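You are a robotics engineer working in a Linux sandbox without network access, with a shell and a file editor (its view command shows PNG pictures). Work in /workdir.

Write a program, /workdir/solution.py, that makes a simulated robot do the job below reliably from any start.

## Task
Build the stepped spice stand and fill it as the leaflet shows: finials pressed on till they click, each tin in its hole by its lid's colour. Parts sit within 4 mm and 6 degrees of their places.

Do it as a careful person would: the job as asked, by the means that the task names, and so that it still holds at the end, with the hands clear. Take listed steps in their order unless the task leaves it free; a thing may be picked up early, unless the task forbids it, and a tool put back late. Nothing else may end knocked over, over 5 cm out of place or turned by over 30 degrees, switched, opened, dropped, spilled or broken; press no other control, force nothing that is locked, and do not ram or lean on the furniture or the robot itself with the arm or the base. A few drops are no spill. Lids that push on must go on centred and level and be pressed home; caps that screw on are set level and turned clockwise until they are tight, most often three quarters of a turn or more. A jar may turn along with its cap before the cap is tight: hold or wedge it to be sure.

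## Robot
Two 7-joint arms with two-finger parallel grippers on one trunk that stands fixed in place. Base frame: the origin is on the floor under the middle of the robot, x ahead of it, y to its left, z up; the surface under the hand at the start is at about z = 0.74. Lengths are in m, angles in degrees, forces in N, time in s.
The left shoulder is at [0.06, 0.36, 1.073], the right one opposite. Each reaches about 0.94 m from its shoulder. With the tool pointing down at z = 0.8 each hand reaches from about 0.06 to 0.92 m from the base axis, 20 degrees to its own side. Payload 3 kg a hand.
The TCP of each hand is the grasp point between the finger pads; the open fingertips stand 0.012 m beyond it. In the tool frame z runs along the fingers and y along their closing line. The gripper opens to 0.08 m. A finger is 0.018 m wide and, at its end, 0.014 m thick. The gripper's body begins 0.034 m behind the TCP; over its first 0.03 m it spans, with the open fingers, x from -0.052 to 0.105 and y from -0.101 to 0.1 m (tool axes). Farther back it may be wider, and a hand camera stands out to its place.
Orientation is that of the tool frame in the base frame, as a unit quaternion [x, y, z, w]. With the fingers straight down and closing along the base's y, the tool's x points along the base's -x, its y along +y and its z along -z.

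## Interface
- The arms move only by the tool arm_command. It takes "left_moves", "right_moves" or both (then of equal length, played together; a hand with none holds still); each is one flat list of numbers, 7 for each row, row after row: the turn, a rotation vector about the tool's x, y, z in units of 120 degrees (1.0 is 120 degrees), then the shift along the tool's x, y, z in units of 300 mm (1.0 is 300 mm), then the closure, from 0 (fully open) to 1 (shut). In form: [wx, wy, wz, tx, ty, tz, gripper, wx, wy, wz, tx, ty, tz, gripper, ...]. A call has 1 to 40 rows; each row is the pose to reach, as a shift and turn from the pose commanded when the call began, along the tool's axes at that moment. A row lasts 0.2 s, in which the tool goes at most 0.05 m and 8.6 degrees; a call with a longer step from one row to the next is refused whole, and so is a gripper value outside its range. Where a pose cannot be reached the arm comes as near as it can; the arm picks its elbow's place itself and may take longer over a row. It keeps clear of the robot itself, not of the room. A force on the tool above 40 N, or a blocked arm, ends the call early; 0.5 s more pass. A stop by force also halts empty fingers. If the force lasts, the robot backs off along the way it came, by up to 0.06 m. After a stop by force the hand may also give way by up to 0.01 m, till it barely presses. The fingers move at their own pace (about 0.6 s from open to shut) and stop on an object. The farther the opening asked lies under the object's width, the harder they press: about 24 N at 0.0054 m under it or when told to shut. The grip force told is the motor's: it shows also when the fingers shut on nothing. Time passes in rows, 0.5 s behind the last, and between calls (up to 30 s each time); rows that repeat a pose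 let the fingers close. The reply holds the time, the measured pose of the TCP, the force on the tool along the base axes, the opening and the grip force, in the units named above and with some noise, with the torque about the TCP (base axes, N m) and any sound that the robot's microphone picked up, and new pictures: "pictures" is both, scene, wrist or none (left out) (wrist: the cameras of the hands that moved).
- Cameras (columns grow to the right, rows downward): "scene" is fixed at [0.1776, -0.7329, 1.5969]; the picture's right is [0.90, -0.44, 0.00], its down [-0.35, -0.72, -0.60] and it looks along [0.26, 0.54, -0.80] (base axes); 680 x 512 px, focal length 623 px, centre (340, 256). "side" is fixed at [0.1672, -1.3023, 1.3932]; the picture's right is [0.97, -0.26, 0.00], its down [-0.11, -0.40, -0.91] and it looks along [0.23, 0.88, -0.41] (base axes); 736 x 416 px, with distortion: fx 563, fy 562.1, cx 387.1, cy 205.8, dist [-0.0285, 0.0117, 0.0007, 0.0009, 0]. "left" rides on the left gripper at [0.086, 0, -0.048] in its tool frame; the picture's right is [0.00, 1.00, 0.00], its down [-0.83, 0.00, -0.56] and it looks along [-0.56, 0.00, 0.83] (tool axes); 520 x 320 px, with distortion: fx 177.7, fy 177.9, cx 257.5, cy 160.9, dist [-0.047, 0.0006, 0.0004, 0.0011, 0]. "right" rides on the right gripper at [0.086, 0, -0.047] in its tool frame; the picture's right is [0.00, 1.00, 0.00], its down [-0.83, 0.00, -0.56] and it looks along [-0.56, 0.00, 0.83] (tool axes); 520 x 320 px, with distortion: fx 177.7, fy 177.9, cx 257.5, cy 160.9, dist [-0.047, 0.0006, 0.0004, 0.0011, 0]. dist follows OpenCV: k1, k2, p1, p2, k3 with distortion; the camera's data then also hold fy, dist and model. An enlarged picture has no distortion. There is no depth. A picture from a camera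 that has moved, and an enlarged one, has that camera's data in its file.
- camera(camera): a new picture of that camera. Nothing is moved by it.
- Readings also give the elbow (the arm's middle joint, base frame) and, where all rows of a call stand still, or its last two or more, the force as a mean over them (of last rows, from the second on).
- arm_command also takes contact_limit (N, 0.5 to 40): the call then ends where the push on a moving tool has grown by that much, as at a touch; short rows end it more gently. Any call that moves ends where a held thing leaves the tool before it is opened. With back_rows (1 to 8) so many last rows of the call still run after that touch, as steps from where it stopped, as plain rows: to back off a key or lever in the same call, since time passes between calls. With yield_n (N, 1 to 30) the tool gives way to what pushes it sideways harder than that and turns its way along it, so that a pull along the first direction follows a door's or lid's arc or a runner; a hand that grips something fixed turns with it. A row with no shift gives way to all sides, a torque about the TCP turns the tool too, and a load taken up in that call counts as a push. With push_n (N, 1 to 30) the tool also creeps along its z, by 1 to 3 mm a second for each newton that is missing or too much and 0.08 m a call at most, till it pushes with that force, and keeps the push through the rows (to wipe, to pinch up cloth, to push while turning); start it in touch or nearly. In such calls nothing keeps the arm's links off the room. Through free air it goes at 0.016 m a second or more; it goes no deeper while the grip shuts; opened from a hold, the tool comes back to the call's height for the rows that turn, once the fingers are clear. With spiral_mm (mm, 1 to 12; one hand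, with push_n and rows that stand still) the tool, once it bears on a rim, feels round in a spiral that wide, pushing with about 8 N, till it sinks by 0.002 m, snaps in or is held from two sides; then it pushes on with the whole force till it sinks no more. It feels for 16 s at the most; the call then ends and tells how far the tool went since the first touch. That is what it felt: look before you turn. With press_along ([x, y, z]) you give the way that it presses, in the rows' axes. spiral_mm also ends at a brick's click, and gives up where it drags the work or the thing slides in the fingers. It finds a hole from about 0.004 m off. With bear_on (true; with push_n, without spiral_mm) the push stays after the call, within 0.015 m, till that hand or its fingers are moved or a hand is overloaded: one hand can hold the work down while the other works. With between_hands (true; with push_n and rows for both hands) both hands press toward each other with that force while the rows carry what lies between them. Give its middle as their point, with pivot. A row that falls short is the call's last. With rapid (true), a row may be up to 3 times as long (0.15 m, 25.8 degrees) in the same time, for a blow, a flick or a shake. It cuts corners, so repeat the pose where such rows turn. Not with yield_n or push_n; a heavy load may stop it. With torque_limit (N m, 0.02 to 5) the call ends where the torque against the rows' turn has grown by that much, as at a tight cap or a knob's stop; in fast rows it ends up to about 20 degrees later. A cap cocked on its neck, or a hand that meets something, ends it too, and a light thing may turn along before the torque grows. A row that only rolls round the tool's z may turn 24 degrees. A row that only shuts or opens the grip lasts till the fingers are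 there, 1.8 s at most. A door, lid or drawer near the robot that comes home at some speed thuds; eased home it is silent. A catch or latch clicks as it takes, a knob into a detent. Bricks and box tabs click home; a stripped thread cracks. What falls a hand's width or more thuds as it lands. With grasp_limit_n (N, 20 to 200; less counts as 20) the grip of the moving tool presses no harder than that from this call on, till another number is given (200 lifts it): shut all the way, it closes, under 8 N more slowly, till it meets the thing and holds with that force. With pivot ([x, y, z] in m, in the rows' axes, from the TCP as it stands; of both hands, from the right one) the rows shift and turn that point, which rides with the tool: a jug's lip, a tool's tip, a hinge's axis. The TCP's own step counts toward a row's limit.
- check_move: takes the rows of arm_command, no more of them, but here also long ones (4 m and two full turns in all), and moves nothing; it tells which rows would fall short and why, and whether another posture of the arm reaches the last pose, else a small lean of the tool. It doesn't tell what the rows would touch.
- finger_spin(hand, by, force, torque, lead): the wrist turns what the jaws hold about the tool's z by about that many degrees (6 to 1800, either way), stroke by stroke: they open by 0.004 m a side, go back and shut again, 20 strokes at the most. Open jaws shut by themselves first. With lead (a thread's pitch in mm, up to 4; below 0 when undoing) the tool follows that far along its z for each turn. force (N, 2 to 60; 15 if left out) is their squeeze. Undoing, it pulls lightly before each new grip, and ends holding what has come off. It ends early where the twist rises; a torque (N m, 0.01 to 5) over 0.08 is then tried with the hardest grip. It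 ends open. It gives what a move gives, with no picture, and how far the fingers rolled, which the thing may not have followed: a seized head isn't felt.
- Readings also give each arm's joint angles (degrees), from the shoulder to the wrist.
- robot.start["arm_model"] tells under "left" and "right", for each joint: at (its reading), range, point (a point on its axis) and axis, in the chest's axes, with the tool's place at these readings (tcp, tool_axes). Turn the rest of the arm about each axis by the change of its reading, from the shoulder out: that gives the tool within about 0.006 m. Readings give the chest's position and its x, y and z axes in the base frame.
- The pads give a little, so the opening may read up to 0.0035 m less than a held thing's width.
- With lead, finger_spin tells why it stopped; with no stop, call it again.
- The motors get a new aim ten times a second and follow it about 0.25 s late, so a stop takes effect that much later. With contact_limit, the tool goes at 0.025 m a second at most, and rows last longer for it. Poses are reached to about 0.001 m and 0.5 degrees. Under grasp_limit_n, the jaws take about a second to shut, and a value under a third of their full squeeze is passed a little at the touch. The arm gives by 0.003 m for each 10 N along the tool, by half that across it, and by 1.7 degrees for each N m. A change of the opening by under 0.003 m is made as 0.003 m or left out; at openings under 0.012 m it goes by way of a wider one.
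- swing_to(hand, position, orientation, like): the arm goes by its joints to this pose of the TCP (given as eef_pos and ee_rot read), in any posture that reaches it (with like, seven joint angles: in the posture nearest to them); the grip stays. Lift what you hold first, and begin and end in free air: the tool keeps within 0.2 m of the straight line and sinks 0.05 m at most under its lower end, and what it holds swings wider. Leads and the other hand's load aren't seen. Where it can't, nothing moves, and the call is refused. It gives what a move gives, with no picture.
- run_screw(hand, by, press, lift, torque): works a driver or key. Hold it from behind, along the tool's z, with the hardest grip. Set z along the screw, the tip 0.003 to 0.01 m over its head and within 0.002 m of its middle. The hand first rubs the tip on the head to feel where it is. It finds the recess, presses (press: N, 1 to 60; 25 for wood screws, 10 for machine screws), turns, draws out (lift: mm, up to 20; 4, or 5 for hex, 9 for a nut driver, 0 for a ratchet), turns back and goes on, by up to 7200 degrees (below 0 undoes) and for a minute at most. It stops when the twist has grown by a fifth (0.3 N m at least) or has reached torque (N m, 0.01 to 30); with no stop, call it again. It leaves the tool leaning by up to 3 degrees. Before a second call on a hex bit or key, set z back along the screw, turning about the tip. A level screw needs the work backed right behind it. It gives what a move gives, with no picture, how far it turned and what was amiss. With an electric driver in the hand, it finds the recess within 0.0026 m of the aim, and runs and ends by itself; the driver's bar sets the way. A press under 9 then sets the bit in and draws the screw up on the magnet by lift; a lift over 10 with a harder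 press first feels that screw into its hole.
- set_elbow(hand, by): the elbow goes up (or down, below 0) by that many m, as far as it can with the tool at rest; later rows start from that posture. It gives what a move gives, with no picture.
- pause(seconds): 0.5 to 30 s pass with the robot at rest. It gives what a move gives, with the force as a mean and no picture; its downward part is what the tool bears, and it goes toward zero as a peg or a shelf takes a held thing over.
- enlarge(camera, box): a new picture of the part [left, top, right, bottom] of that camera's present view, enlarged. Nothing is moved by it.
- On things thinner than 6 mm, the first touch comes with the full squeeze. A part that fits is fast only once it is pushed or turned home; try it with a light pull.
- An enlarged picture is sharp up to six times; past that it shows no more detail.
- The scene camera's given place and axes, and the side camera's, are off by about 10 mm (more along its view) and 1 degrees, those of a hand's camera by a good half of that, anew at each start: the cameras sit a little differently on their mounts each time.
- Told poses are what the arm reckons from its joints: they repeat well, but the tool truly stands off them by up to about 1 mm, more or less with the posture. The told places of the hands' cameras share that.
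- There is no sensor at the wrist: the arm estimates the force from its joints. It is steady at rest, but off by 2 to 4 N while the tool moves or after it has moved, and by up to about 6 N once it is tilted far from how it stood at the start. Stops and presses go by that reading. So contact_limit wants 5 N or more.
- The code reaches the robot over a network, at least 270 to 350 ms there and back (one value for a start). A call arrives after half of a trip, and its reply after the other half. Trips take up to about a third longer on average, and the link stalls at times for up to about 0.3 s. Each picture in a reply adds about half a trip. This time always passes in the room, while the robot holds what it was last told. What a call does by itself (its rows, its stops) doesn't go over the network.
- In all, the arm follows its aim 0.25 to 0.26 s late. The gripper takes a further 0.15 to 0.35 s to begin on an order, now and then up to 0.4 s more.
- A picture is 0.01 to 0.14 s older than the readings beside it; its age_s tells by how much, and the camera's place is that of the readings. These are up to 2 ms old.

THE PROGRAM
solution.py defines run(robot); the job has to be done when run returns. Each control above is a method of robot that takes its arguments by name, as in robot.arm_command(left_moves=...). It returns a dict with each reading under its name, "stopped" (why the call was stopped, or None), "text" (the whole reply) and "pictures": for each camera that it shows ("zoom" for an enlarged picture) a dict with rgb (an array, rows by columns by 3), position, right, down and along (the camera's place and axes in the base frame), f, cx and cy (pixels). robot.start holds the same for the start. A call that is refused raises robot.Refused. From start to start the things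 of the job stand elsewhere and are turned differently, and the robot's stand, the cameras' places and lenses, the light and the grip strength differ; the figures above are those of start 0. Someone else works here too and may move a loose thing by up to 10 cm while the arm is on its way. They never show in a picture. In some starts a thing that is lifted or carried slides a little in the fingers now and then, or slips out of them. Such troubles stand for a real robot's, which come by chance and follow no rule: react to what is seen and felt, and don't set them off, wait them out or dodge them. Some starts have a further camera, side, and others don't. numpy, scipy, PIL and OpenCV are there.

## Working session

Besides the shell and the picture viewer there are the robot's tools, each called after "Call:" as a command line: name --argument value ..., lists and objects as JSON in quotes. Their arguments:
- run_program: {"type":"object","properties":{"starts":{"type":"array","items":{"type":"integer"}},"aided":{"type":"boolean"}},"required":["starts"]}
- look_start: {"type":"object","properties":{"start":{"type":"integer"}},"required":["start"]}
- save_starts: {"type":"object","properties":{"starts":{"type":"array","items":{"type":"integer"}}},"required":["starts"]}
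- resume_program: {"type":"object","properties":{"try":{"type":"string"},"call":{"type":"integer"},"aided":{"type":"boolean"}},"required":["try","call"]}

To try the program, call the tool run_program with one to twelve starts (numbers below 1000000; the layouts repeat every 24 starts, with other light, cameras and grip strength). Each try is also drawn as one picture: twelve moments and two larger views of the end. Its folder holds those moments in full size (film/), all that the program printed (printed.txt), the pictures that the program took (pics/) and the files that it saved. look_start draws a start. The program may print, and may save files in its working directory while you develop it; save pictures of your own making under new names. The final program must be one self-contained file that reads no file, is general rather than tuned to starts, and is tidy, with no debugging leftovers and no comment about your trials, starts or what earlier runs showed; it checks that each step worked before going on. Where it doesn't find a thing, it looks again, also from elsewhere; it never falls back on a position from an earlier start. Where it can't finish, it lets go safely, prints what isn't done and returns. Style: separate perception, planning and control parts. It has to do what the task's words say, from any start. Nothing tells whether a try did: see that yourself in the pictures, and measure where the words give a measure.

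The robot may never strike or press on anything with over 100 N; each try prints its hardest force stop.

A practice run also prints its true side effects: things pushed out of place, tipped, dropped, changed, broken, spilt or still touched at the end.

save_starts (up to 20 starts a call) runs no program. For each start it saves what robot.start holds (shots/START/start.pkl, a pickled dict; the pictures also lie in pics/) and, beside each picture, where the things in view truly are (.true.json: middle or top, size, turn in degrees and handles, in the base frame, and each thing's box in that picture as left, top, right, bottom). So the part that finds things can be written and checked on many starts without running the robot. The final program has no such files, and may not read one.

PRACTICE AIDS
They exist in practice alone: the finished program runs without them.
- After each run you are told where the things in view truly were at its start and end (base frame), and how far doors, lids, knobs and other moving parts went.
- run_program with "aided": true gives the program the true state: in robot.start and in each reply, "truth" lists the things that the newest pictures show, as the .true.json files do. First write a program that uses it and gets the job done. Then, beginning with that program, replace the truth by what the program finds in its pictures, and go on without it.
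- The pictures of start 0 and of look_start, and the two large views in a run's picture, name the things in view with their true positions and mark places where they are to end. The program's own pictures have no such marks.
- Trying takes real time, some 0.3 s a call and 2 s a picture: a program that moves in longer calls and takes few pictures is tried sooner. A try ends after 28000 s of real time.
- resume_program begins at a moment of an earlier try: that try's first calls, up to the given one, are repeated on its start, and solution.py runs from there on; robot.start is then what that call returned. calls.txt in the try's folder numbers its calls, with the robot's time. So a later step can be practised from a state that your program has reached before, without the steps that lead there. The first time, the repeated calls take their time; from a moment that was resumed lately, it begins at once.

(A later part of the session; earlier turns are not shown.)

```bash
cd /workdir/dev; cat src/40_planning.py
```

```text
# ======================================================================================
# Planning: the stand's places, grips, clearance and routes
# ======================================================================================

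@dataclass(eq=False)
class Seat:
    """A part's place in the stand.

    entry: how far above that place the part meets its guide; fall: how far above it the part may be let go;
    guides: the seats whose parts guide it, each with the point where; thing: the part, once it sits there.
    """
    name: str
    shape: Shape
    point: tuple
    entry: float
    fall: float = 0.0
    guides: tuple = ()
    colour: str = ""
    thing: Thing = None

    @property
    def pose(self):
        return frame(np.array(self.point) * MM)

    def goal(self, plinth):
        """Where the part has to go, by the poses in which its guides truly stand."""
        if not self.guides or any(seat.thing is None for seat, _ in self.guides):
            return plinth.pose @ self.pose
        planned = np.array([point for _, point in self.guides]) * MM
        found = np.array([transform(inverse(plinth.pose) @ seat.facing(plinth) @ inverse(seat.pose), point)
                          for (seat, _), point in zip(self.guides, planned)])
        skew = wrap(bearing(found[-1] - found[0]) - bearing(planned[-1] - planned[0]))
        return plinth.pose @ self.pose @ shift(*(found - planned).mean(axis=0)[:2]) @ turn(z=skew)

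    def suits(self, thing):
        return thing.shape is self.shape and thing.colour == self.colour

    def holds(self, thing, plinth):
        """Whether a part sits here. A tin may seem farther off, as it is either in its hole or far from it."""
        goal = self.goal(plinth)
        distance, angle = pose_gap(nearest_alike(thing.pose, self.shape, goal), goal)
        return distance < (6 if self.shape is TIN else 3) * MM and angle < 4

    def facing(self, plinth):
        """The seated part's pose, of all that look alike the one that faces as the plinth does."""
        return nearest_alike(self.thing.pose, self.shape, plinth.pose)


def nearest_alike(pose, shape, model):
    """`pose`, turned about its own z as near to `model` as the shape's symmetry allows."""
    twist = heading_of(inverse(pose) @ model)
    return pose @ turn(z=twist - wrap(twist, shape.period) if shape.period else twist)


def stand_seats(colours):
    """All places in the leaflet's order; `colours` are the lids' of the back row and then of the front row."""
    ends = {"left": SLOT_Y, "right": -SLOT_Y}
    rows = {"front": (-ROW_X, SLOT_FLOOR + LOW_STEP, PLINTH_TOP), "back": (ROW_X, SLOT_FLOOR + HIGH_STEP, PLINTH_TOP + RISER_HEIGHT)}
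    sides = {end: Seat(f"{end} side", SIDE, (0, y, SLOT_FLOOR), (PLINTH_TOP - SLOT_FLOOR) * MM) for end, y in ends.items()}
    riser = Seat("riser", RISER, (ROW_X, 0, PLINTH_TOP), RISER_PIN * MM)
    pins = {(row, end): (sides[end], (x, y, z + SIDE_PIN)) for row, (x, z, _) in rows.items() for end, y in ends.items()}
    rails = {row: Seat(f"{row} rail", RAIL, (x, 0, z), SIDE_PIN * MM, 6 * MM, tuple(pins[row, end] for end in ends))
             for row, (x, z, _) in rows.items()}
    finials = [Seat(f"{row} {end} finial", FINIAL, (x, y, z + RAIL_HEIGHT), (SIDE_PIN - RAIL_HEIGHT) * MM, 0, (pins[row, end],))
               for row, (x, z, _) in rows.items() for end, y in ends.items()]
    tins = []
    for (row, y), colour in zip(product(("back", "front"), HOLE_YS), colours):
        x, z, floor = rows[row]
        tins.append(Seat(f"{colour} tin", TIN, (x, y, floor), (z + RAIL_HEIGHT - floor) * MM, 12 * MM,
                         ((rails[row], (x, y, z + RAIL_HEIGHT)),), colour))
    return [*sides.values(), riser, *rails.values(), *finials, *tins]


@dataclass(eq=False)
class Grip:
    """The tool's pose in a thing's frame, the width between the pads, and how wide they open to come and go."""
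    pose: np.ndarray
    width: float
    wide: float
    cost: float

    @property
    def leans(self):
        return lean_of(self.pose @ FINGERS_DOWN) > 1

    @classmethod
    def at(cls, point, heading, width, gap, cost=0.0, tilt=0.0, roll=0.0):
        pose = frame(np.array(point) * MM) @ turn(x=roll) @ tool_pose((0, 0, 0), heading, tilt)
        return cls(pose, width * MM, (width + 2 * gap) * MM, cost)


# A rail is taken through two of its holes. Grips at 45 degrees stand up a thing that lies, those at 90 only shift it.
GRIPS = {
    SIDE: [Grip.at((12, 0, 66), 0, 16, 6), Grip.at((12, 0, 66), 180, 16, 6, 1)]
    + [Grip.at((31, 0, 66), 90 * way, 62, 6, 3) for way in (1, -1)]
    + [Grip.at((31, -10 * way, 58), 90 * way, 62, 6, 2, -45) for way in (1, -1)]
    + [Grip.at((31, -6 * way, 54), 90 * way * flip, 62, 6, 2, -90 * flip) for way, flip in product((1, -1), repeat=2)]
    + [Grip.at((x, -6 * way, 21), heading, 42, 6, 3, 0, 90 * way) for x, way, heading in product((-13, -49), (1, -1), (0, 180))],
    RISER: [Grip.at((0, 0, 23), 90, 56, 7)]
    + [Grip.at((0, y, 29), 90, 56, 6, 2 + abs(y) / 15, tilt) for y in (-60, -30, 0, 30, 60) for tilt in (-35, -10, 10, 35)],
    RAIL: [Grip.at((0, y, 14.2), 0, 66, 6, abs(y) / 25) for y in (0, -51, 51)],
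    FINIAL: [Grip.at((0, 0, FINIAL_BALL + 3), 0, 18.9, 6), Grip.at((-6.5, 0, FINIAL_BALL + 3), 0, 18.9, 6, 2, -45)]
    + [Grip.at((0, 0, FINIAL_BALL + 4), 0, 18.9, 6, 3, tilt) for tilt in (-25, 30)]
    + [Grip.at((-4 * flip, 0, FINIAL_BALL), 0, 18.9, 5, 2, -90 * flip) for flip in (1, -1)],
    TIN: [Grip.at((0, 0, z), 0, 36.6, 6, cost) for z, cost in ((59, 0), (68, 0.3), (77, 0.8))]
    + [Grip.at((x, 0, 65), 0, 36.6, 6, 2 - x / 9, -45) for x in (0, -9)]
    + [Grip.at((-6.5 * flip, 0, z), 0, 36.6, 5, 2 + abs(z - 40) / 30, -90 * flip) for z in (40, 14, 66, 4, 76) for flip in (1, -1)],
}
RELEASE_GAP = 3 * MM

# The axis about which a thing rolls and the length of the stroke. The riser tips from its narrow side onto its face.
ROLLS = {TIN: ((0, 0, 1), 32 * MM), FINIAL: ((0, 0, 1), 32 * MM), RISER: ((0, 1, 0), 48 * MM)}


class Arm:
    """What one arm can reach, and how its wrist winds on the way. It keeps away from the poses in `shunned`."""

    def __init__(self, name, chest):
        side = 1 if name == "left" else -1
        self.name, self.side, self.shoulder = name, side, np.array(chest) + (0.06, 0.36 * side, 0)
        self.at_ease, self.parked = tool_pose((0.45, 0.3 * side, 1.14), 0), tool_pose((0.36, 0.56 * side, 1.08), 0)
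        self.shunned = []

    def stretch(self, pose):
        """How far the wrist stands from the shoulder."""
        wrist = place_of(pose) - WRIST_BACK * pose[:3, 2] - self.shoulder
        along = wrist @ pose[:3, 2]
        return np.hypot(np.sqrt(wrist @ wrist - along ** 2) - WRIST_ASIDE, along)

    def forearm(self, pose):
        """The forearm's end as it lies if the elbow stands straight up; the true one may be some 3 cm off."""
        fingers = pose[:3, 2]
        behind = place_of(pose) - WRIST_BACK * fingers - self.shoulder
        back = -unit(behind * (1, 1, 0))
        for _ in range(3):
            wrist = behind + WRIST_ASIDE * unit(back - (back @ fingers) * fingers)
            span = norm(wrist)
            corner = (FOREARM_LENGTH ** 2 + span ** 2 - UPPER_ARM_LENGTH ** 2) / (2 * FOREARM_LENGTH * span)
            slope = np.arccos(np.clip(corner, -1, 1)) - np.arcsin(wrist[2] / span) + np.radians(FOREARM_KINK)
            back = np.sin(slope) * UP - np.cos(slope) * unit(wrist * (1, 1, 0))
        axis = self.side * unit(np.cross(back, fingers))
        return Thing(FOREARM, frame(self.shoulder + wrist, np.column_stack([back, np.cross(axis, back), axis])))

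    def winding(self, pose):
        """How far the last joint stands from the middle of its range."""
        return wrap(heading_of(pose @ FINGERS_DOWN) - bearing(place_of(pose) - self.shoulder) + 45 * self.side)

    def effort(self, pose):
        """How awkward a pose is; infinite if it is out of reach. A leaning wrist takes over some of the winding."""
        lean = angle_between(pose[:3, 2], -UP)
        if lean > 52 or any(np.less(pose_gap(pose, other), (0.04, 25)).all() for other in self.shunned):
            return np.inf
        winding, far, near = abs(self.winding(pose)), self.stretch(pose), self.stretch(shift(z=45 * MM) @ pose)
        if far > 0.70 or near < 0.18 or winding > 140 + 0.6 * lean:
            return np.inf
        return (winding / 130) ** 2 + max(0.0, far - 0.66, 0.217 - near) / 0.02 + 8 * abs(pose[2, 1])

    def way(self, start, end, stride, twist):
        """Poses from start to end in steps no longer than these, never through the stop of the last joint."""
        def numbers(pose):
            heading = self.winding(pose) + bearing(place_of(pose) - self.shoulder) - 45 * self.side
            return np.r_[place_of(pose), turn_vector(swing(UP, -pose[:3, 2]))[:2], heading]

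        a, b = numbers(start), numbers(end)
        lean = np.radians(max(norm(a[3:5]), norm(b[3:5])))
        angle = norm((b - a)[3:]) * np.sqrt(1 + np.sin(lean / 2))  # leaning and turning add up
        count = 1 + int(max(norm((b - a)[:3]) / stride, angle / twist))
        return [frame(n[:3]) @ turn(n[3], n[4]) @ turn(z=n[5]) @ FINGERS_DOWN for n in np.linspace(a, b, count + 1)[1:]]


class Clearance:
    """How far a hand, and what it carries, stays from the things and the ground."""

    SAG = 12 * MM  # room under a load, in case it slides in the fingers
    AMPLE = 80 * MM  # room round the forearm, whose place is known only roughly
    OVER_STAND = (0.1, 0.185)  # half the area from which a round thing might fall on the stand and bounce off the table

    def __init__(self, scene, *apart):
        self.scene = scene
        self.clouds = [(cloud, cloud.min(axis=0), cloud.max(axis=0)) for cloud in (thing.surface for thing in scene.others(*apart))]

    def from_things(self, body, within=13 * MM):
        corners = transform(body.pose, body.shape.box_corners)
        low, high = corners.min(axis=0) - within, corners.max(axis=0) + within
        clouds = [cloud[cloud[:, 2] > low[2]] for cloud, start, end in self.clouds if (start < high).all() and (end > low).all()]
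        local = transform(inverse(body.pose), np.vstack([np.empty((0, 3))] + clouds))
        near = local[((local > body.shape.low - within) & (local < body.shape.high + within)).all(axis=1)]
        return body.shape.distance(near).min(initial=within)

    def from_ground(self, body):
        corners = transform(body.pose, body.shape.box_corners)
        on_mat = self.scene.inside_mat(corners) > -5 * MM if self.scene.mat else True
        return (corners[:, 2] - np.where(on_mat, MAT_Z, TABLE_Z)).min()

    def from_forearm(self, arm, tool):
        """Room round the forearm, up to what is ample. Only with a leaning hand does it come down among the things."""
        return self.from_things(arm.forearm(tool), self.AMPLE) if lean_of(tool @ FINGERS_DOWN) > 10 else self.AMPLE

    def cost(self, arm, tool, opening):
        """What speaks against the hand standing there; infinite if it can't."""
        hand, effort = gripper(tool, opening), arm.effort(tool)
        if effort == np.inf or self.from_ground(hand) < -MM or (gap := self.from_things(hand)) < 1.2 * MM:
            return np.inf
        room = self.from_forearm(arm, tool) / self.AMPLE
        return effort + 3 * max(0.0, 1 - gap / (8 * MM)) ** 2 + 6 * (1 - room) ** 2 if room > 0.5 else np.inf

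    def bypass(self, arm, start, end):
        """Stops on a way round the stand and at it from behind, if that keeps a load from over the stand for longer."""
        def risk(stops):
            above = (abs(np.linspace(stops[:-1], stops[1:], 30)) < self.OVER_STAND).all(axis=-1).mean(axis=0)
            return norm(np.diff(stops, axis=0)) @ (1 + 4 * above)

        plinth, straight = self.scene.stand[0].pose, arm.way(start, end, 15 * MM, 8)
        a, b = transform(inverse(plinth), [place_of(start), place_of(end)])[:, :2]
        x, y = np.add(self.OVER_STAND, 30 * MM)
        stops = np.array(min([a, b], [a, (x, b[1]), b], [a, (x, np.clip(a[1], -y, y)), (x, b[1]), b], key=risk))
        along, height = np.cumsum(norm(np.diff(stops, axis=0))), min(start[2, 3], end[2, 3])
        poses = [frame((*transform(plinth, (*stop, 0))[:2], height), straight[int(len(straight) * done / along[-1])][:3, :3])
                 for stop, done in zip(stops[1:-1], along)]
        return poses if all(arm.effort(shift(z=0.97 - height) @ pose) < 3 for pose in poses) else []

    def route(self, arm, start, end, opening, load=None):
        """Corners of a way from start to end: up, across at the lowest height that is free, and down."""
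        def blocked(tool):
            bodies = [gripper(tool, opening)]
            if load:
                bodies += [Thing(load.thing.shape, shift(z=-sag) @ tool @ load.pose) for sag in (0, self.SAG)]
            gap = min(min(self.from_things(body), self.from_ground(body)) for body in bodies)
            return gap < 12 * MM or self.from_forearm(arm, tool) < 0.7 * self.AMPLE

        stops = self.bypass(arm, start, end) if load and load.thing.shape.period == 0 else []
        if not stops and not any(map(blocked, [start] + arm.way(start, end, 15 * MM, 8))):
            return [end]
        height, corners = min(start[2, 3], end[2, 3]), []
        for leg in pairwise([start, *stops, end]):
            for pose in [leg[0]] + arm.way(*leg, 15 * MM, 8):
                while height < 1.12 and blocked(shift(z=height - pose[2, 3]) @ pose):
                    height += 6 * MM
            corners += [shift(z=max(0.0, height - pose[2, 3])) @ pose for pose in leg]
        return corners + [end]


def backed_off(tool, thing, distance):
    """The tool drawn back from a thing: square to its upper face or, if it is round, to the closing line."""
    axes = np.vstack([thing.pose[:3, :3].T, -thing.pose[:3, :3].T])
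    way = axes[np.argmax(axes[:, 2])] if thing.shape.period else unit(UP - tool[2, 1] * tool[:3, 1])
    return shift(*distance * way) @ tool


@cache
def alike_turns(shape):
    return [turn(z=angle) for angle in range(0, 360, shape.period or 15)]


def best_stance(clearance, arm, pose, shape, hold, opening, fall=0.0):
    """The cheapest tool pose, with its cost, that holds a thing as `hold` at `pose` or at most `fall` above it."""
    tools = [pose @ spin @ hold for spin in alike_turns(shape)]
    efforts, best = [arm.effort(tool) for tool in tools], (np.inf, tools[0])
    for k, rise in product(np.argsort(efforts), np.arange(0, fall + 0.1 * MM, 2 * MM)):
        if efforts[k] + rise / (5 * MM) < best[0] - 0.05:
            tool = shift(z=rise) @ tools[k]
            best = min(best, (clearance.cost(arm, tool, opening) + rise / (5 * MM), tool), key=lambda option: option[0])
    return best


@dataclass
class Transfer:
    """How an arm takes a thing, and where its tool stands to set it down."""
    cost: float
    arm: Arm
    thing: Thing
    grip: Grip
    take: np.ndarray
    leave: np.ndarray


def cheapest(plans):
    return min((plan for plan in plans if plan and plan.cost < np.inf), key=lambda plan: plan.cost, default=None)


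class Planner:
    """Plans for one loose thing; `qualms` tells what speaks against an arm and a grip."""

    def __init__(self, scene, arms, thing, qualms, *gone):
        self.scene, self.arms, self.thing, self.qualms = scene, arms, thing, qualms
        self.clearance, self.grips = Clearance(scene, thing, *gone), GRIPS[thing.shape]
        self.leaning = [grip for grip in self.grips if grip.leans]
        # Only a finial is seated by a leaning hand: it is too low to be stood up on the mat first.
        self.seating = [grip for grip in self.grips if thing.shape is FINIAL or not grip.leans]

    def take(self, arm, grip, pose):
        return best_stance(self.clearance, arm, pose, self.thing.shape, grip.pose, grip.wide)

    def leave(self, arm, grip, pose, fall=0.0):
        return best_stance(self.clearance, arm, pose, self.thing.shape, grip.pose, grip.width + 2 * RELEASE_GAP, fall)

    def transfer(self, goals, grips, fall=0.0):
        """The best way to bring the thing to one of the goals in one of the grips, or None."""
        best = None
        for arm, grip in product(self.arms, grips):
            base = grip.cost + self.qualms(arm, grip)
            if best is None or base < best.cost:
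                cost, take = self.take(arm, grip, self.thing.pose)
                for goal in goals:
                    so_far = base + cost + arm.stretch(take) + 3 * norm(place_of(goal) - place_of(self.thing.pose))
                    if so_far < (best.cost if best else np.inf):
                        more, leave = self.leave(arm, grip, goal, fall)
                        best = cheapest([best, Transfer(so_far + more, arm, self.thing, grip, take, leave)])
        return best

    def to_seat(self, seat):
        return self.transfer([seat.goal(self.scene.stand[0])], self.seating, seat.fall)

    def detour(self, seat):
        """The best way to a free spot from which the thing can go on: standing if may be, else lying the right way."""
        def able(grips, goals, fall=0.0):
            return [(arm, grip) for arm, grip in product(self.arms, grips)
                    if any(self.leave(arm, grip, goal, fall)[0] < np.inf for goal in goals)]

        def handy(rest, ways):
            spots = (spot for spot in self.free_spots(rest) if any(self.take(*way, spot)[0] < 5 for way in ways))
            return list(islice(spots, 25))

        onward = able(self.seating, [seat.goal(self.scene.stand[0])], seat.fall)
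        standing = handy(0, onward)
        if (plan := self.transfer(standing, self.grips)) or not self.leaning:
            return plan
        onward += able(self.leaning, standing)
        lying = [rest for rest, (pose, _) in enumerate(RESTS[seat.shape]) if abs(lean_of(pose) - 90) < 5]
        return self.transfer([spot for rest in lying for spot in handy(rest, onward)], self.leaning)

    def aside(self):
        """The best way to any free spot, upright."""
        return self.transfer(self.free_spots(0), self.seating)

    def hemmed_in_by(self, other):
        """Whether the thing could be gripped if another one near it weren't there."""
        if other is self.thing or other.distance(self.thing.surface).min() > 30 * MM:
            return False
        freed = Planner(self.scene, self.arms, self.thing, self.qualms, other)
        return any(freed.take(arm, grip, self.thing.pose)[0] < np.inf for arm, grip in product(self.arms, self.grips))

    def free_spots(self, rest):
        """Poses in which the thing could rest on the mat or the plinth: many near where it is, fewer farther off."""
        scene, shape, plinth, spots = self.scene, self.thing.shape, self.scene.stand[0], []
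        points = np.vstack([other.surface[::2] for other in scene.others(self.thing)])
        floors = [(scene.mat.pose, scene.mat.shape.high[:2]), (plinth.pose @ shift(z=PLINTH_TOP * MM), (0.075, 0.125))]
        for floor, half in floors:
            local = transform(inverse(floor), points)
            taken = KDTree(local[local[:, 2] > 4 * MM, :2])
            grid = np.array(list(product(*(spaced(-h, h, 20 * MM) for h in half))))
            for heading in range(0, 360, 45 if rest or shape.period else 360):
                pose = turn(z=heading) @ stencil(shape, rest)[0]
                feet = grid[:, None] + transform(pose, shape.surface[::1 + len(shape.surface) // 80])[:, :2]
                free = (abs(feet) < half).all(axis=(1, 2)) & (taken.query(feet)[0].min(axis=1) > 14 * MM)
                spots += [floor @ shift(x, y) @ pose for x, y in grid[free]]
        spots.sort(key=lambda spot: norm(place_of(spot) - self.thing.middle))
        return [spots[k] for k in np.unique(np.linspace(0, 1, 90, endpoint=False) ** 2 * len(spots) // 1).astype(int)] if spots else []

    def roll(self):
        """The best way to roll a lying thing a little towards the free side, under the shut fingertips."""
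        thing, clearance, plans = self.thing, self.clearance, []
        if thing.shape not in ROLLS or lean_of(thing.pose) < 75 or thing.lies_over(self.scene.stand[0]):
            return None
        axis, length = ROLLS[thing.shape]
        across, top = unit(np.cross(thing.pose[:3, :3] @ axis, UP)), thing.middle + thing.shape.high[0] * UP
        stroke = max((shift(*side * length * across) for side in (1, -1)),
                     key=lambda move: clearance.from_things(Thing(thing.shape, move @ thing.pose), 0.12))
        for arm, heading, tilt in product(self.arms, range(0, 360, 30), (0, -12, 12, -25, 25)):
            touch = tool_pose(top, heading, tilt) @ shift(z=-FINGERTIPS)
            cost = sum(clearance.cost(arm, tool, 0.0) for tool in (touch, stroke @ touch))
            plans.append(Transfer(cost + abs(tilt) / 10 + abs(touch[:3, 0] @ across), arm, thing, None, touch, stroke @ touch))
        return cheapest(plans)
```

```bash
cd /workdir/dev; cat src/50_control.py
```

```text
# ======================================================================================
# Control: one hand and its camera
# ======================================================================================

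class Trouble(Exception):
    """A step did not work; `place` is where to look for what went wrong."""

    def __init__(self, text, place=None):
        super().__init__(text)
        self.place = place


@dataclass
class Load:
    """A held thing, its pose in the tool frame, its width between the pads, and the pose it was taken from."""
    thing: Thing
    pose: np.ndarray
    width: float
    origin: np.ndarray
    clings: bool = False


class Aim:
    """The pose last commanded, from which all moves count.

    No reading tells it and every landing scatters round it, so a Kalman filter estimates it from the landings.
    """
    SCATTER = np.diag(1 / stiffness((0.4, 0.4, 0.5, 0.25, 0.25, 0.25)))

    def __init__(self, pose):
        self.pose, self.doubt = pose, 9 * self.SCATTER

    def move_to(self, pose):
        carry = np.eye(6)
        carry[:3, 3:] = np.cross(place_of(pose) - place_of(self.pose), np.eye(3))
        self.pose, self.doubt = pose, carry @ self.doubt @ carry.T + 0.03 * self.SCATTER

    def learn(self, landing):
        miss = np.r_[place_of(landing) - place_of(self.pose), np.radians(turn_vector(landing @ inverse(self.pose)))]
        gain = self.doubt @ np.linalg.inv(self.doubt + self.SCATTER)
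        step = small_motion(gain @ miss)
        self.pose = frame(place_of(self.pose) + place_of(step), step[:3, :3] @ self.pose[:3, :3])
        self.doubt = self.doubt - gain @ self.doubt


class Hand:
    """One arm with its gripper and camera."""

    FULL_OPENING, ROWS = 0.08, 20

    def __init__(self, robot, name):
        self.robot, self.name, self.arm = robot, name, Arm(name, robot.start["chest position"])
        self.load, self.closure, self.clicked = None, 0.0, False
        self.read(robot.start)
        self.posture = [float(angle) for angle in robot.start[f"{name}_joint angles"]]
        self.aim, self.lens = Aim(self.pose), robot.start["pictures"][name]
        self.eye = Eye(inverse(self.pose) @ camera_pose(self.lens))

    def read(self, reply):
        self.pose = frame(reply[f"{self.name}_eef_pos"], Rotation.from_quat(reply[f"{self.name}_ee_rot"]).as_matrix())
        self.opening = reply[f"{self.name}_gripper_width"]
        if self.load:
            self.load.thing.pose = self.pose @ self.load.pose

    def poses_along(self, corners, stride, twist):
        """Poses from the aim along straight lines between the corners, in steps no longer than these."""
        poses = [self.aim.pose]
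        for corner in corners:
            poses += self.arm.way(poses[-1], corner, stride, twist)
        return poses[1:]

    def moves(self, poses):
        """The poses as the robot takes them: as rows that count from the aim, and may turn past half a circle."""
        rows, spin = [], np.zeros(3)
        for step in (inverse(self.aim.pose) @ pose for pose in poses):
            short = turn_vector(step)
            spin = min(short, short - 360 * unit(short), key=lambda vector: norm(vector - spin))
            rows += [*spin / 120, *place_of(step) / 0.3, self.closure]
        return {f"{self.name}_moves": [float(number) for number in rows]}

    def reaches(self, corners):
        """Whether the arm would get round the corners from its present posture; nothing moves."""
        try:
            return "fall short" not in self.robot.check_move(**self.moves(self.poses_along(corners, 0.2, 35)))["text"]
        except self.robot.Refused:  # too long to be checked
            return True

    def follow(self, poses, **options):
        """Pass through the poses, a row each. Returns the last reply; it tells if the way was cut short."""
        for first in range(0, len(poses), self.ROWS):
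            part = poses[first:first + self.ROWS]
            try:
                reply = self.robot.arm_command(**self.moves(part), **options)
            except self.robot.Refused as refusal:
                raise Trouble(f"a move was refused: {refusal}", place_of(self.pose)) from refusal
            self.read(reply)
            self.clicked |= any(sound in str(reply.get("heard", "")) for sound in ("snap", "click"))
            self.aim.move_to(part[-1])
            distance, angle = pose_gap(self.pose, part[-1])
            if reply["stopped"] or "push_n" in options or distance > 8 * MM or angle > 4:
                self.aim = Aim(self.pose)
                break
        if self.load and self.opening < self.load.width - 6 * MM:
            raise Trouble(f"the {self.load.thing.name} slipped out of the fingers", self.load.thing.middle)
        return reply

    def travel(self, corners, stride=45 * MM):
        """Move through free air, along straight lines between the corners."""
        poses = self.poses_along(corners, min(stride, 35 * MM) if self.load else stride, 8)
        stopped = self.follow(poses + poses[-1:])["stopped"]
        distance, angle = pose_gap(self.pose, corners[-1])
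        if stopped:
            raise Trouble(f"the {self.name} hand was stopped: {stopped}", place_of(self.pose))
        if distance > 8 * MM or angle > 4:
            self.untangle()
            raise Trouble(f"the {self.name} arm fell short", place_of(corners[-1]))
        self.aim.learn(self.pose)

    def untangle(self):
        """Lift the hand as far as it goes, and swing the arm by its joints into a posture like its first."""
        for _ in range(5):
            self.follow([shift(z=min(30 * MM, 1.1 - self.pose[2, 3])) @ self.pose])
        goal = self.arm.at_ease
        with suppress(self.robot.Refused):
            self.read(self.robot.swing_to(hand=self.name, position=place_of(goal).tolist(), like=self.posture,
                                          orientation=Rotation.from_matrix(goal[:3, :3]).as_quat().tolist()))
        self.aim = Aim(self.pose)

    def creep(self, corners, stride, limit):
        """Move slowly along straight lines between the corners, and stop at a push of `limit`."""
        return self.follow(self.poses_along(corners, stride, 2), contact_limit=limit)

    def feel_in(self):
        """Push lightly and, if the held part doesn't sink, feel round for the hole that it has just missed."""
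        height = self.pose[2, 3]
        way = {"press_along": (-self.aim.pose[2, :3]).tolist()} if lean_of(self.pose @ FINGERS_DOWN) > 10 else {}
        self.follow([self.aim.pose] * 4, push_n=8, **way)
        if self.pose[2, 3] > height - 3 * MM:
            self.follow([self.aim.pose] * 3, push_n=9, spiral_mm=3, **way)

    def set_opening(self, width):
        self.closure = float(np.clip(1 - width / self.FULL_OPENING, 0, 1))
        self.follow([self.aim.pose] * 2)

    def grip(self, load):
        """Shut the fingers, and tell whether they have the thing between them."""
        self.set_opening(0.0)
        self.load = load if -5 * MM < self.opening - load.width < 3 * MM else None
        return self.load is load

    def look(self, points):
        """An enlarged picture of the part of the camera's view in which the points lie."""
        local = transform(inverse(self.pose @ self.eye.mount @ self.eye.correction), points)
        slopes = local[:, :2] / np.maximum(local[:, 2:], 0.01)
        r = np.minimum(norm(slopes), 2.2)[:, None]
        k1, k2 = self.lens["dist"][:2]
        pixels = unit(slopes) * r * (1 + k1 * r ** 2 + k2 * r ** 4) * self.lens["f"] + (self.lens["cx"], self.lens["cy"])
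        size = np.array(self.lens["rgb"].shape[1::-1])
        low = np.clip(pixels.min(axis=0), 0, size - 20)
        high = np.clip(pixels.max(axis=0), low + 20, size)
        picture = self.robot.enlarge(camera=self.name, box=[int(n) for n in (*low, *high)])["pictures"]["zoom"]
        view = View(picture, self.eye, self.opening)
        if self.load:
            self.load.thing.pose = view.tool @ self.load.pose
        return view

    def stance_to_see(self, camera, heading, tilt):
        """The tool pose that puts the camera at a point, or as near to it as the arm reaches."""
        pose = tool_pose((0, 0, 0), heading, tilt)
        pose = frame(camera - place_of(pose @ self.eye.mount)) @ pose
        while self.arm.stretch(pose) > 0.68:
            pose = shift(*0.01 * unit(self.arm.shoulder - place_of(pose))[:2]) @ pose
        return pose
```

```bash
cd /workdir/dev; cat src/60_job.py
```

```text
# ======================================================================================
# The job
# ======================================================================================

def patch(middle, half_x, half_y, height=0.0):
    """Points that span a piece of the table."""
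    return np.asarray(middle) + np.array(list(product((-half_x, 0, half_x), (-half_y, 0, half_y), (0, height))))


def close_ups(things, margin):
    """Sets of points for pictures of things of one shape: one set or, if they are long, one for each end."""
    shape = things[0].shape
    low, high = shape.low - margin, shape.high + margin
    spans = [(low[1], -0.04), (0.04, high[1])] if high[1] > 0.1 else [(low[1], high[1])]
    boxes = [list(product((low[0], high[0]), span, (low[2], high[2]))) for span in spans]
    return [np.vstack([transform(thing.pose, box) for thing in things]) for box in boxes]


class Job:
    ATTEMPTS = 8

    def __init__(self, robot):
        self.scene, self.seats = Scene(), []
        self.hands = {name: Hand(robot, name) for name in ("right", "left")}
        self.arms = [hand.arm for hand in self.hands.values()]
        self.out, self.tried = set(self.hands), []

    @property
    def plinth(self):
        return self.scene.stand[0]

    # ---------------------------------------------------------------- moving

    def hand_for(self, point):
        """The hand on a point's side; near the middle, the one that is at work."""
        return max(self.hands.values(), key=lambda hand: bool(hand.load) + hand.arm.side * point[1] + 0.2 * (hand.name in self.out))

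    def call_out(self, hand):
        """Let a hand have the table to itself."""
        for other in self.hands.values():
            if other is not hand:
                self.park(other)
        self.out.add(hand.name)

    def go(self, hand, pose):
        """Take a hand to a pose, clear of all known things and with the other hand out of the way."""
        self.call_out(hand)
        self.move(hand, pose)

    def move(self, hand, pose):
        apart = [hand.load.thing] if hand.load else []
        opening = max(hand.opening, hand.FULL_OPENING * (1 - hand.closure))
        hand.travel(Clearance(self.scene, *apart).route(hand.arm, hand.pose, pose, opening, hand.load))

    def park(self, hand):
        if hand.name in self.out:
            self.move(hand, hand.arm.parked)
            self.out.remove(hand.name)

    def look_from(self, hand, camera, heading, tilt, *patches):
        self.go(hand, hand.stance_to_see(np.asarray(camera), heading, tilt))
        return [hand.look(points) for points in patches]

    # ---------------------------------------------------------------- looking round

    def find_plinth(self):
        hand = self.hands["right"]
        for x, y in ((0.42, -0.12), (0.5, 0.1), (0.5, -0.3), (0.32, 0.0)):
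            middle = np.array([x + 0.1, y, MAT_Z])
            views = self.look_from(hand, (x, y, 1.22), 0, 18, patch(middle, 0.28, 0.42))
            self.scene.find(PLINTH, TopView(views, middle[:2], (0.28, 0.35)), blur=6 * MM)
            if self.scene.things:
                self.scene.stand = self.scene.things[:1]
                return views
        raise Trouble("no plinth in sight")

    def circle_plinth(self, hand):
        """Views of the plinth from all round and from far to the hand's side, to calibrate its camera by."""
        middle, side, views = place_of(self.plinth.pose), hand.arm.side, []
        for heading, tilt, slant in ((20, 10, 15), (-50, 28, 0), (-110, 0, 28), (-170, 22, 8)):
            camera = middle + 0.29 * (UP - np.tan(np.radians(slant)) * turn(z=side * heading)[:3, 0])
            views += self.look_from(hand, camera, side * heading, tilt, patch(middle + (0.02, 0, 0), 0.1, 0.17, 0.02))
        for y in (0.15, 0.37):
            patches = [patch(middle + (x, side * (0.1 + y / 2), 0), 0.14, 0.22, 0.08) for x in (-0.02, 0.2)]
            views += self.look_from(hand, middle + (0.02, side * y, 0.38), 0, 18, *patches)
        return views

    def calibrate(self, hand, views, spread):
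        """Find the camera's true mount and its colour cast, and which way round the plinth stands."""
        fit([Group([self.plinth], spread)], views, [], 12 * MM, hand.eye)
        _, plinth = self.scene.weigh(self.plinth, views, MM)
        self.plinth.pose = plinth.pose
        if credit(self.plinth, views, []) < LIKELY:
            raise Trouble(f"the {hand.name} camera doesn't show the plinth clearly")
        hand.eye.cast = colour_cast(self.plinth, views)

    def survey(self):
        """Find all things, calibrate both cameras and read the leaflet."""
        scene, right, left = self.scene, self.hands["right"], self.hands["left"]
        views = self.find_plinth()
        views += self.circle_plinth(right)
        self.calibrate(right, views, (15, 15, 0.3, 0.05, 0.05, 3))
        self.read_order(right)
        views += self.circle_plinth(left)
        self.calibrate(left, [view for view in views if view.eye is left.eye], (0.5, 0.5, 0.1, 0.05, 0.05, 0.3))
        middle, half = self.plinth.middle[:2] + (0.08, -0.04), (0.3, 0.56)
        scene.mat = find_mat(views, middle, half)
        high = [view for view in views if place_of(view.pose)[2] > 1.1]
        self.find_missing(high, TopView(high, middle, half, scene.loose(LEAFLET)))
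        for hand in self.hands.values():
            groups = [Group([thing], scene.looseness(thing)) for thing in scene.things]
            fit(groups, [view for view in views if view.eye is hand.eye], [], 1.5 * MM, hand.eye)

    def read_order(self, hand):
        """Find the leaflet behind the plinth and take the places of the tins from it."""
        middle, views = place_of(self.plinth.pose), []
        for y in (-0.16, -0.03, -0.3, 0.12):
            views += self.look_from(hand, middle + (0.12, y, 0.36), 0, 8, patch(middle + (0.35, y, 0), 0.07, 0.24, 0.08))
            if len(views) > 1:
                self.scene.find(LEAFLET, TopView(views, middle[:2] + (0.35, -0.1), (0.12, 0.42)))
                for colours in filter(None, (read_leaflet(leaflet, views) for leaflet in self.scene.loose(LEAFLET))):
                    self.seats = stand_seats(colours)
                    return
        raise Trouble("the leaflet can't be read")

    def find_missing(self, views, top):
        for shape in self.scene.KIT:
            self.scene.find(shape, top)
        self.scene.name_tins(views)

    def inspect(self, spot):
        """Look at the things round a point from three sides, and bring the scene up to date there."""
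        hand, middle, views = self.hand_for(spot), np.array([*spot[:2], MAT_Z]), []
        for x, y in ((-0.1, -0.09), (0.02, 0.0), (-0.1, 0.09)):
            views += self.look_from(hand, middle + (x, y, 0.38), 0, 18, patch(middle, 0.17, 0.2, 0.06))
        top = TopView(views, middle[:2], (0.19, 0.22), [hand.load.thing] if hand.load else [])
        self.scene.review(top)
        self.find_missing(views, top)
        return views

    def search(self, near):
        """Look round a point, and then all over the table for as long as a part is missing."""
        self.inspect(near)
        zones = [place_of(self.plinth.pose) + (x, y, 0) for x in (-0.03, 0.22) for y in (-0.5, -0.24, 0.02, 0.28, 0.5)]
        for zone in sorted(zones, key=lambda zone: norm(zone[:2] - near[:2])):
            if any(map(self.scene.missing, self.scene.PARTS)):
                self.inspect(zone)

    # ---------------------------------------------------------------- handling

    def take(self, plan):
        """Look at a thing from close by, and grip it."""
        hand, thing, grip = self.hands[plan.arm.name], plan.thing, plan.grip
        self.tried.append((plan.arm, grip))
        back = max(0.0, thing.corners[:, 2].max() - plan.take[2, 3]) + 30 * MM
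        hand.closure = 1 - grip.wide / hand.FULL_OPENING
        self.go(hand, backed_off(plan.take, thing, back))
        held_as, place = inverse(thing.pose) @ plan.take, thing.middle
        views = [hand.look(points) for points in close_ups([thing], 22 * MM)]
        if self.scene.settle(thing, views, 3 * MM) < LIKELY:
            self.scene.things.remove(thing)
            raise Trouble(f"the {thing.name} isn't where it was", place)
        if thing.shape is TIN and not self.scene.confirm_colour(thing, views):
            raise Trouble(f"the tin has a {thing.colour} lid", place)
        tool = thing.pose @ held_as
        if hand.creep([backed_off(tool, thing, back - 8 * MM), tool], 5 * MM, 10)["stopped"]:
            if pose_gap(hand.pose, tool)[0] > 4 * MM:
                if grip.leans:
                    plan.arm.shunned.append(plan.take)
                raise Trouble(f"the fingers met something on their way to the {thing.name}", place)
            tool = hand.pose
        if not hand.grip(Load(thing, inverse(tool) @ thing.pose, grip.width, thing.pose)):
            hand.set_opening(grip.wide)
            raise Trouble(f"the fingers missed the {thing.name}", place)
        return hand

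    def sight(self, hand, seat, blur):
        """Measure in the same pictures how the hand holds its part and where the stand is."""
        thing, scene = hand.load.thing, self.scene
        guides = [guide.thing for guide, _ in seat.guides]
        goal = Thing(thing.shape, nearest_alike(seat.goal(self.plinth), thing.shape, thing.pose))
        views = [hand.look(points) for points in close_ups([thing, goal], 20 * MM)]
        if scene.fit_held(thing, views[-1].tool, views, blur) < 0.45:
            raise Trouble(f"the {thing.name} isn't in the fingers as it was", thing.middle)
        hand.load.pose = inverse(views[-1].tool) @ thing.pose
        fit([Group(scene.stand, (2, 2, 0.3, 0.05, 0.05, 0.5))], views, scene.things, blur)
        if guides:
            fit([Group([guide], (0.5, 0.5, 0.1, 0.2, 0.2, 0.2)) for guide in guides], views, scene.things, 0.7 * MM)
        support, count = edge_support(scene.stand, views, scene.things)
        if support < 0.4 and count > 30:
            raise Trouble("the stand isn't where it was", self.plinth.middle)

    def insert(self, hand, seat, leave):
        """Line the held part up over its place and lower it home, feeling for the hole if it misses."""
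        def tool_at(height):
            goal = nearest_alike(seat.goal(self.plinth), seat.shape, leave @ hand.load.pose)
            return shift(z=height) @ goal @ inverse(hand.load.pose)

        def height():
            return hand.load.thing.pose[2, 3] - seat.goal(self.plinth)[2, 3]

        rest = (leave @ hand.load.pose)[2, 3] - seat.goal(self.plinth)[2, 3]
        rest = rest if rest > 1.5 * MM and seat.fall else 0.0
        overview = 90 * MM if seat.shape is RISER else seat.entry + 25 * MM
        self.go(hand, tool_at(overview))
        for _ in range(3):
            self.sight(hand, seat, 3 * MM)
            hand.travel([tool_at(seat.entry + 5 * MM)], 15 * MM)
            self.sight(hand, seat, MM)
            end = tool_at(rest or -5 * MM)
            hand.creep([tool_at(seat.entry + 2 * MM), end], 2.5 * MM, 7)
            if height() > rest + 4 * MM:
                hand.feel_in()
                if rest + 4 * MM < height() < seat.entry - 3 * MM:
                    hand.creep([shift(z=end[2, 3] - hand.pose[2, 3]) @ hand.pose], 2.5 * MM, 10)
            if height() < rest + 4 * MM:
                return
            hand.travel([shift(z=overview - height()) @ hand.pose], 15 * MM)
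        raise Trouble(f"the {seat.name} doesn't go into its place", hand.load.thing.middle)

    def press(self, hand, finial):
        """Press a finial that stands on its pin with the shut fingertips, till it clicks."""
        hand.closure = 1.0
        tips = shift(z=FINIAL_HEIGHT * MM + FINGERTIPS) @ FINGERS_DOWN
        _, touch = best_stance(Clearance(self.scene, finial), hand.arm, frame(place_of(finial.pose)), FINIAL, tips, 0.0)
        for force in (20, 30):
            self.go(hand, shift(z=12 * MM) @ touch)
            hand.set_opening(0.0)
            hand.creep([shift(z=-22 * MM) @ touch], 1.5 * MM, force)
            if hand.clicked:
                break
        hand.closure = 0.7
        hand.travel([shift(z=20 * MM) @ touch], 15 * MM)

    def set_down(self, hand, leave):
        """Lower the held thing till it stands, let go of it, and check that it stays."""
        self.go(hand, shift(z=20 * MM) @ leave)
        hand.creep([shift(z=-10 * MM) @ leave], 2.5 * MM, 7)
        load = self.let_go(hand)
        views = [hand.look(points) for points in close_ups([load.thing], 22 * MM)]
        if self.scene.settle(load.thing, views, 3 * MM) < LIKELY and hand.grip(replace(load, clings=True)):
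            raise Trouble(f"the {load.thing.name} came along on a finger", load.thing.middle)

    def let_go(self, hand):
        """Open the fingers a little and lift them clear. Returns what they held."""
        load, hand.load = hand.load, None
        hand.set_opening(load.width + 2 * RELEASE_GAP)
        rise = max(0.0, load.thing.corners[:, 2].max() - hand.pose[2, 3]) + 35 * MM
        clear = backed_off(hand.aim.pose, load.thing, rise)
        if load.clings:  # strip it off the finger, against what it stands on
            hand.creep([shift(z=-16 * MM) @ hand.aim.pose], 2 * MM, 20)
        hand.travel([clear], 15 * MM)
        return load

    def roll(self, plan):
        """Roll a thing away from what it lies against, and look where it has come to rest."""
        hand = self.hands[plan.arm.name]
        hand.closure = 1.0
        self.go(hand, shift(z=20 * MM) @ plan.take)
        hand.set_opening(0.0)
        hand.creep([shift(z=-6 * MM) @ plan.take], 1.5 * MM, 5)
        stroke = plan.leave @ inverse(plan.take)
        hand.follow(hand.arm.way(hand.aim.pose, stroke @ hand.aim.pose, 4 * MM, 2), push_n=5)
        hand.travel([shift(z=40 * MM) @ plan.leave], 10 * MM)
        self.search(plan.thing.middle)

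    def seated(self, hand, seat, thing):
        """Check from above that a part sits in its place."""
        scene = self.scene
        thing.pose = nearest_alike(seat.goal(self.plinth), seat.shape, thing.pose)
        views = [hand.look(points) for points in close_ups([thing], 22 * MM)]
        groups = [Group(scene.stand, (1, 1, 0.3, 0.05, 0.05, 0.3)), Group([thing], (1, 1, 0.7, 0.5, 0.5, 0.5))]
        fit(groups, views, scene.things, 1.5 * MM)
        return credit(thing, views, scene.things) > 0.45 and seat.holds(thing, self.plinth)

    # ---------------------------------------------------------------- the steps

    def qualms(self, arm, grip):
        """What speaks against an arm and a grip: that the arm is parked, or that they were tried for this seat."""
        return 1.0 * (arm.name not in self.out) + sum(0.3 + 0.4 * (used is grip) for by, used in self.tried if by is arm)

    def planner(self, thing):
        return Planner(self.scene, self.arms, thing, self.qualms)

    def rehearse(self, plan):
        """Have the robot check a plan's moves. If they would fall short, the arm shuns the stance that is to blame."""
        hand, corners = self.hands[plan.arm.name], []
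        self.call_out(hand)
        for stance in (plan.take, plan.leave):
            corners += [shift(z=rise * MM) @ stance for rise in (80, 0, 80)]
            if not hand.reaches(corners + [hand.arm.at_ease]):
                hand.arm.shunned.append(stance)
                return False
        return True

    def best_plan(self, things, kind):
        """The best plan of a kind for any of the things, among those that the arms can carry out."""
        planners = [self.planner(thing) for thing in things]
        for _ in range(10):
            plan = cheapest(map(kind, planners))
            if plan is None or self.rehearse(plan):
                return plan
        return None

    def candidates(self, seat):
        return list(filter(seat.suits, self.scene.loose(seat.shape)))

    def next_to_move(self, seat):
        """The parts that suit a seat or, before them, one that has fallen into it, onto them or onto the stand."""
        candidates, goal = self.candidates(seat), Thing(seat.shape, seat.goal(self.plinth))
        fallen = [thing for thing in self.scene.loose(*self.scene.PARTS)
                  if any(map(thing.lies_over, [goal, *candidates] + [self.plinth] * seat.suits(thing)))]
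        return sorted(fallen, key=seat.suits)[:1] or candidates

    def rearrange(self, things):
        """Make one of some like things easier to take: move it, roll it clear, or move a tin that hems it in."""
        seat = next(seat for seat in self.seats if seat.suits(things[0]) and seat.thing is None)
        if plan := self.best_plan(things, lambda planner: planner.detour(seat)):
            self.set_down(self.take(plan), plan.leave)
        elif plan := self.best_plan(things, Planner.roll):
            self.roll(plan)
        elif plan := self.best_plan(self.tins_hemming(things[0]), Planner.aside):
            self.unseat(plan.thing)
            self.set_down(self.take(plan), plan.leave)
        else:
            raise Trouble(f"no way to take the {things[0].name}", things[0].middle)

    def tins_hemming(self, thing):
        return list(filter(self.planner(thing).hemmed_in_by, [tin for tin in self.scene.things if tin.shape is TIN]))

    def unseat(self, thing):
        """Count a thing as loose again."""
        for seat in self.seats:
            if seat.thing is thing:
                seat.thing = None
                self.scene.stand.remove(thing)

    def plan_for(self, seat):
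        """A transfer of a loose part straight to its seat; if there is none yet, things are rearranged first."""
        for _ in range(4):
            if things := self.next_to_move(seat):
                if seat.suits(things[0]) and (plan := self.best_plan(things, lambda planner: planner.to_seat(seat))):
                    return plan
                self.rearrange(things)
        raise Trouble(f"no way to bring the {seat.name} to its place", self.plinth.middle)

    def carry_to(self, seat):
        """Bring a loose part to its seat. Returns the hand and the part."""
        plan = self.plan_for(seat)
        hand = self.take(plan)
        hand.clicked = False
        for _ in range(2):
            self.insert(hand, seat, plan.leave)
            load = self.let_go(hand)
            if self.seated(hand, seat, plan.thing):
                return hand, plan.thing
            if not hand.grip(replace(load, clings=True)):  # it may have come along on a finger
                break
        raise Trouble(f"the {seat.name} doesn't sit in its place", plan.thing.middle)

    def bring(self, seat):
        there = [thing for thing in self.candidates(seat) if seat.holds(thing, self.plinth)]
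        hand, thing = (self.hand_for(there[0].middle), there[0]) if there else self.carry_to(seat)
        if seat.shape is FINIAL and (there or not hand.clicked):
            self.press(hand, thing)
            if not self.seated(hand, seat, thing):
                raise Trouble(f"the {seat.name} came off its pin", thing.middle)
            if not hand.clicked:
                print(f"{seat.name}: pressed hard, but no click was heard")
        seat.thing = thing
        self.scene.stand.append(thing)

    def put_away(self, hand):
        """Set the held thing on a free spot or, if there is none, where it was taken from."""
        load, planner = hand.load, self.planner(hand.load.thing)
        hold, opening = inverse(load.pose), load.width + 2 * RELEASE_GAP
        stances = (best_stance(planner.clearance, hand.arm, spot, load.thing.shape, hold, opening)
                   for spot in planner.free_spots(0))
        self.set_down(hand, next((tool for cost, tool in stances if cost < np.inf), load.origin @ hold))

    def empty_hands(self):
        """Put away what a hand still holds, and forget where a thing is that has slipped out."""
        for hand in self.hands.values():
            if hand.load and hand.opening < hand.load.width - 6 * MM:
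                self.scene.things.remove(hand.load.thing)
                hand.load = None
            if hand.load:
                self.put_away(hand)

    def fill(self, seat):
        """Bring a part to its seat; after any trouble, empty the hands, look round and begin again."""
        self.tried, place = [], None
        for arm in self.arms:
            arm.shunned.clear()
        for _ in range(self.ATTEMPTS):
            try:
                self.empty_hands()
                if place is not None:
                    self.search(place)
                if not self.candidates(seat):
                    self.search(self.plinth.middle)
                if self.candidates(seat):
                    self.bring(seat)
                return
            except Trouble as trouble:
                print(f"{seat.name}: {trouble}")
                place = trouble.place

    def check_tins(self):
        """Look at the stand once more, and count the seats as empty that don't show their tins."""
        scene, views = self.scene, self.inspect(self.plinth.middle)
        for seat in self.seats:
            if seat.shape is TIN and (tin := seat.thing):
                if scene.settle(tin, views, 1.5 * MM) < LIKELY or not seat.holds(tin, self.plinth):
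                    print(f"{seat.name}: not seen in its hole")
                    self.unseat(tin)
                    scene.things.remove(tin)

    def build(self):
        """Take the steps in the leaflet's order. Only a part that carries others ends the job if it fails."""
        self.survey()
        if any(map(self.scene.missing, self.scene.PARTS)):
            self.search(self.plinth.middle + (0.05, 0.3, 0))
        for _ in range(3):
            for seat in self.seats:
                if seat.thing is None:
                    self.fill(seat)
                if seat.thing is None and seat.shape not in (FINIAL, TIN):
                    return
            self.check_tins()
            if all(seat.thing for seat in self.seats):
                return

    def withdraw(self):
        """Let go of everything and take both hands away from the stand."""
        for _ in range(self.ATTEMPTS):
            try:
                self.empty_hands()
                for hand in self.hands.values():
                    self.park(hand)
                return
            except Trouble as trouble:
                print(f"while withdrawing: {trouble}")

    def run(self):
        try:
            self.build()
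        except Trouble as trouble:
            print(f"giving up: {trouble}")
        self.withdraw()
        undone = [seat.name for seat in self.seats if seat.thing is None] if self.seats else ["the whole stand"]
        print("not done: " + ", ".join(undone) if undone else "the stand is built and filled")


def run(robot):
    Job(robot).run()
```

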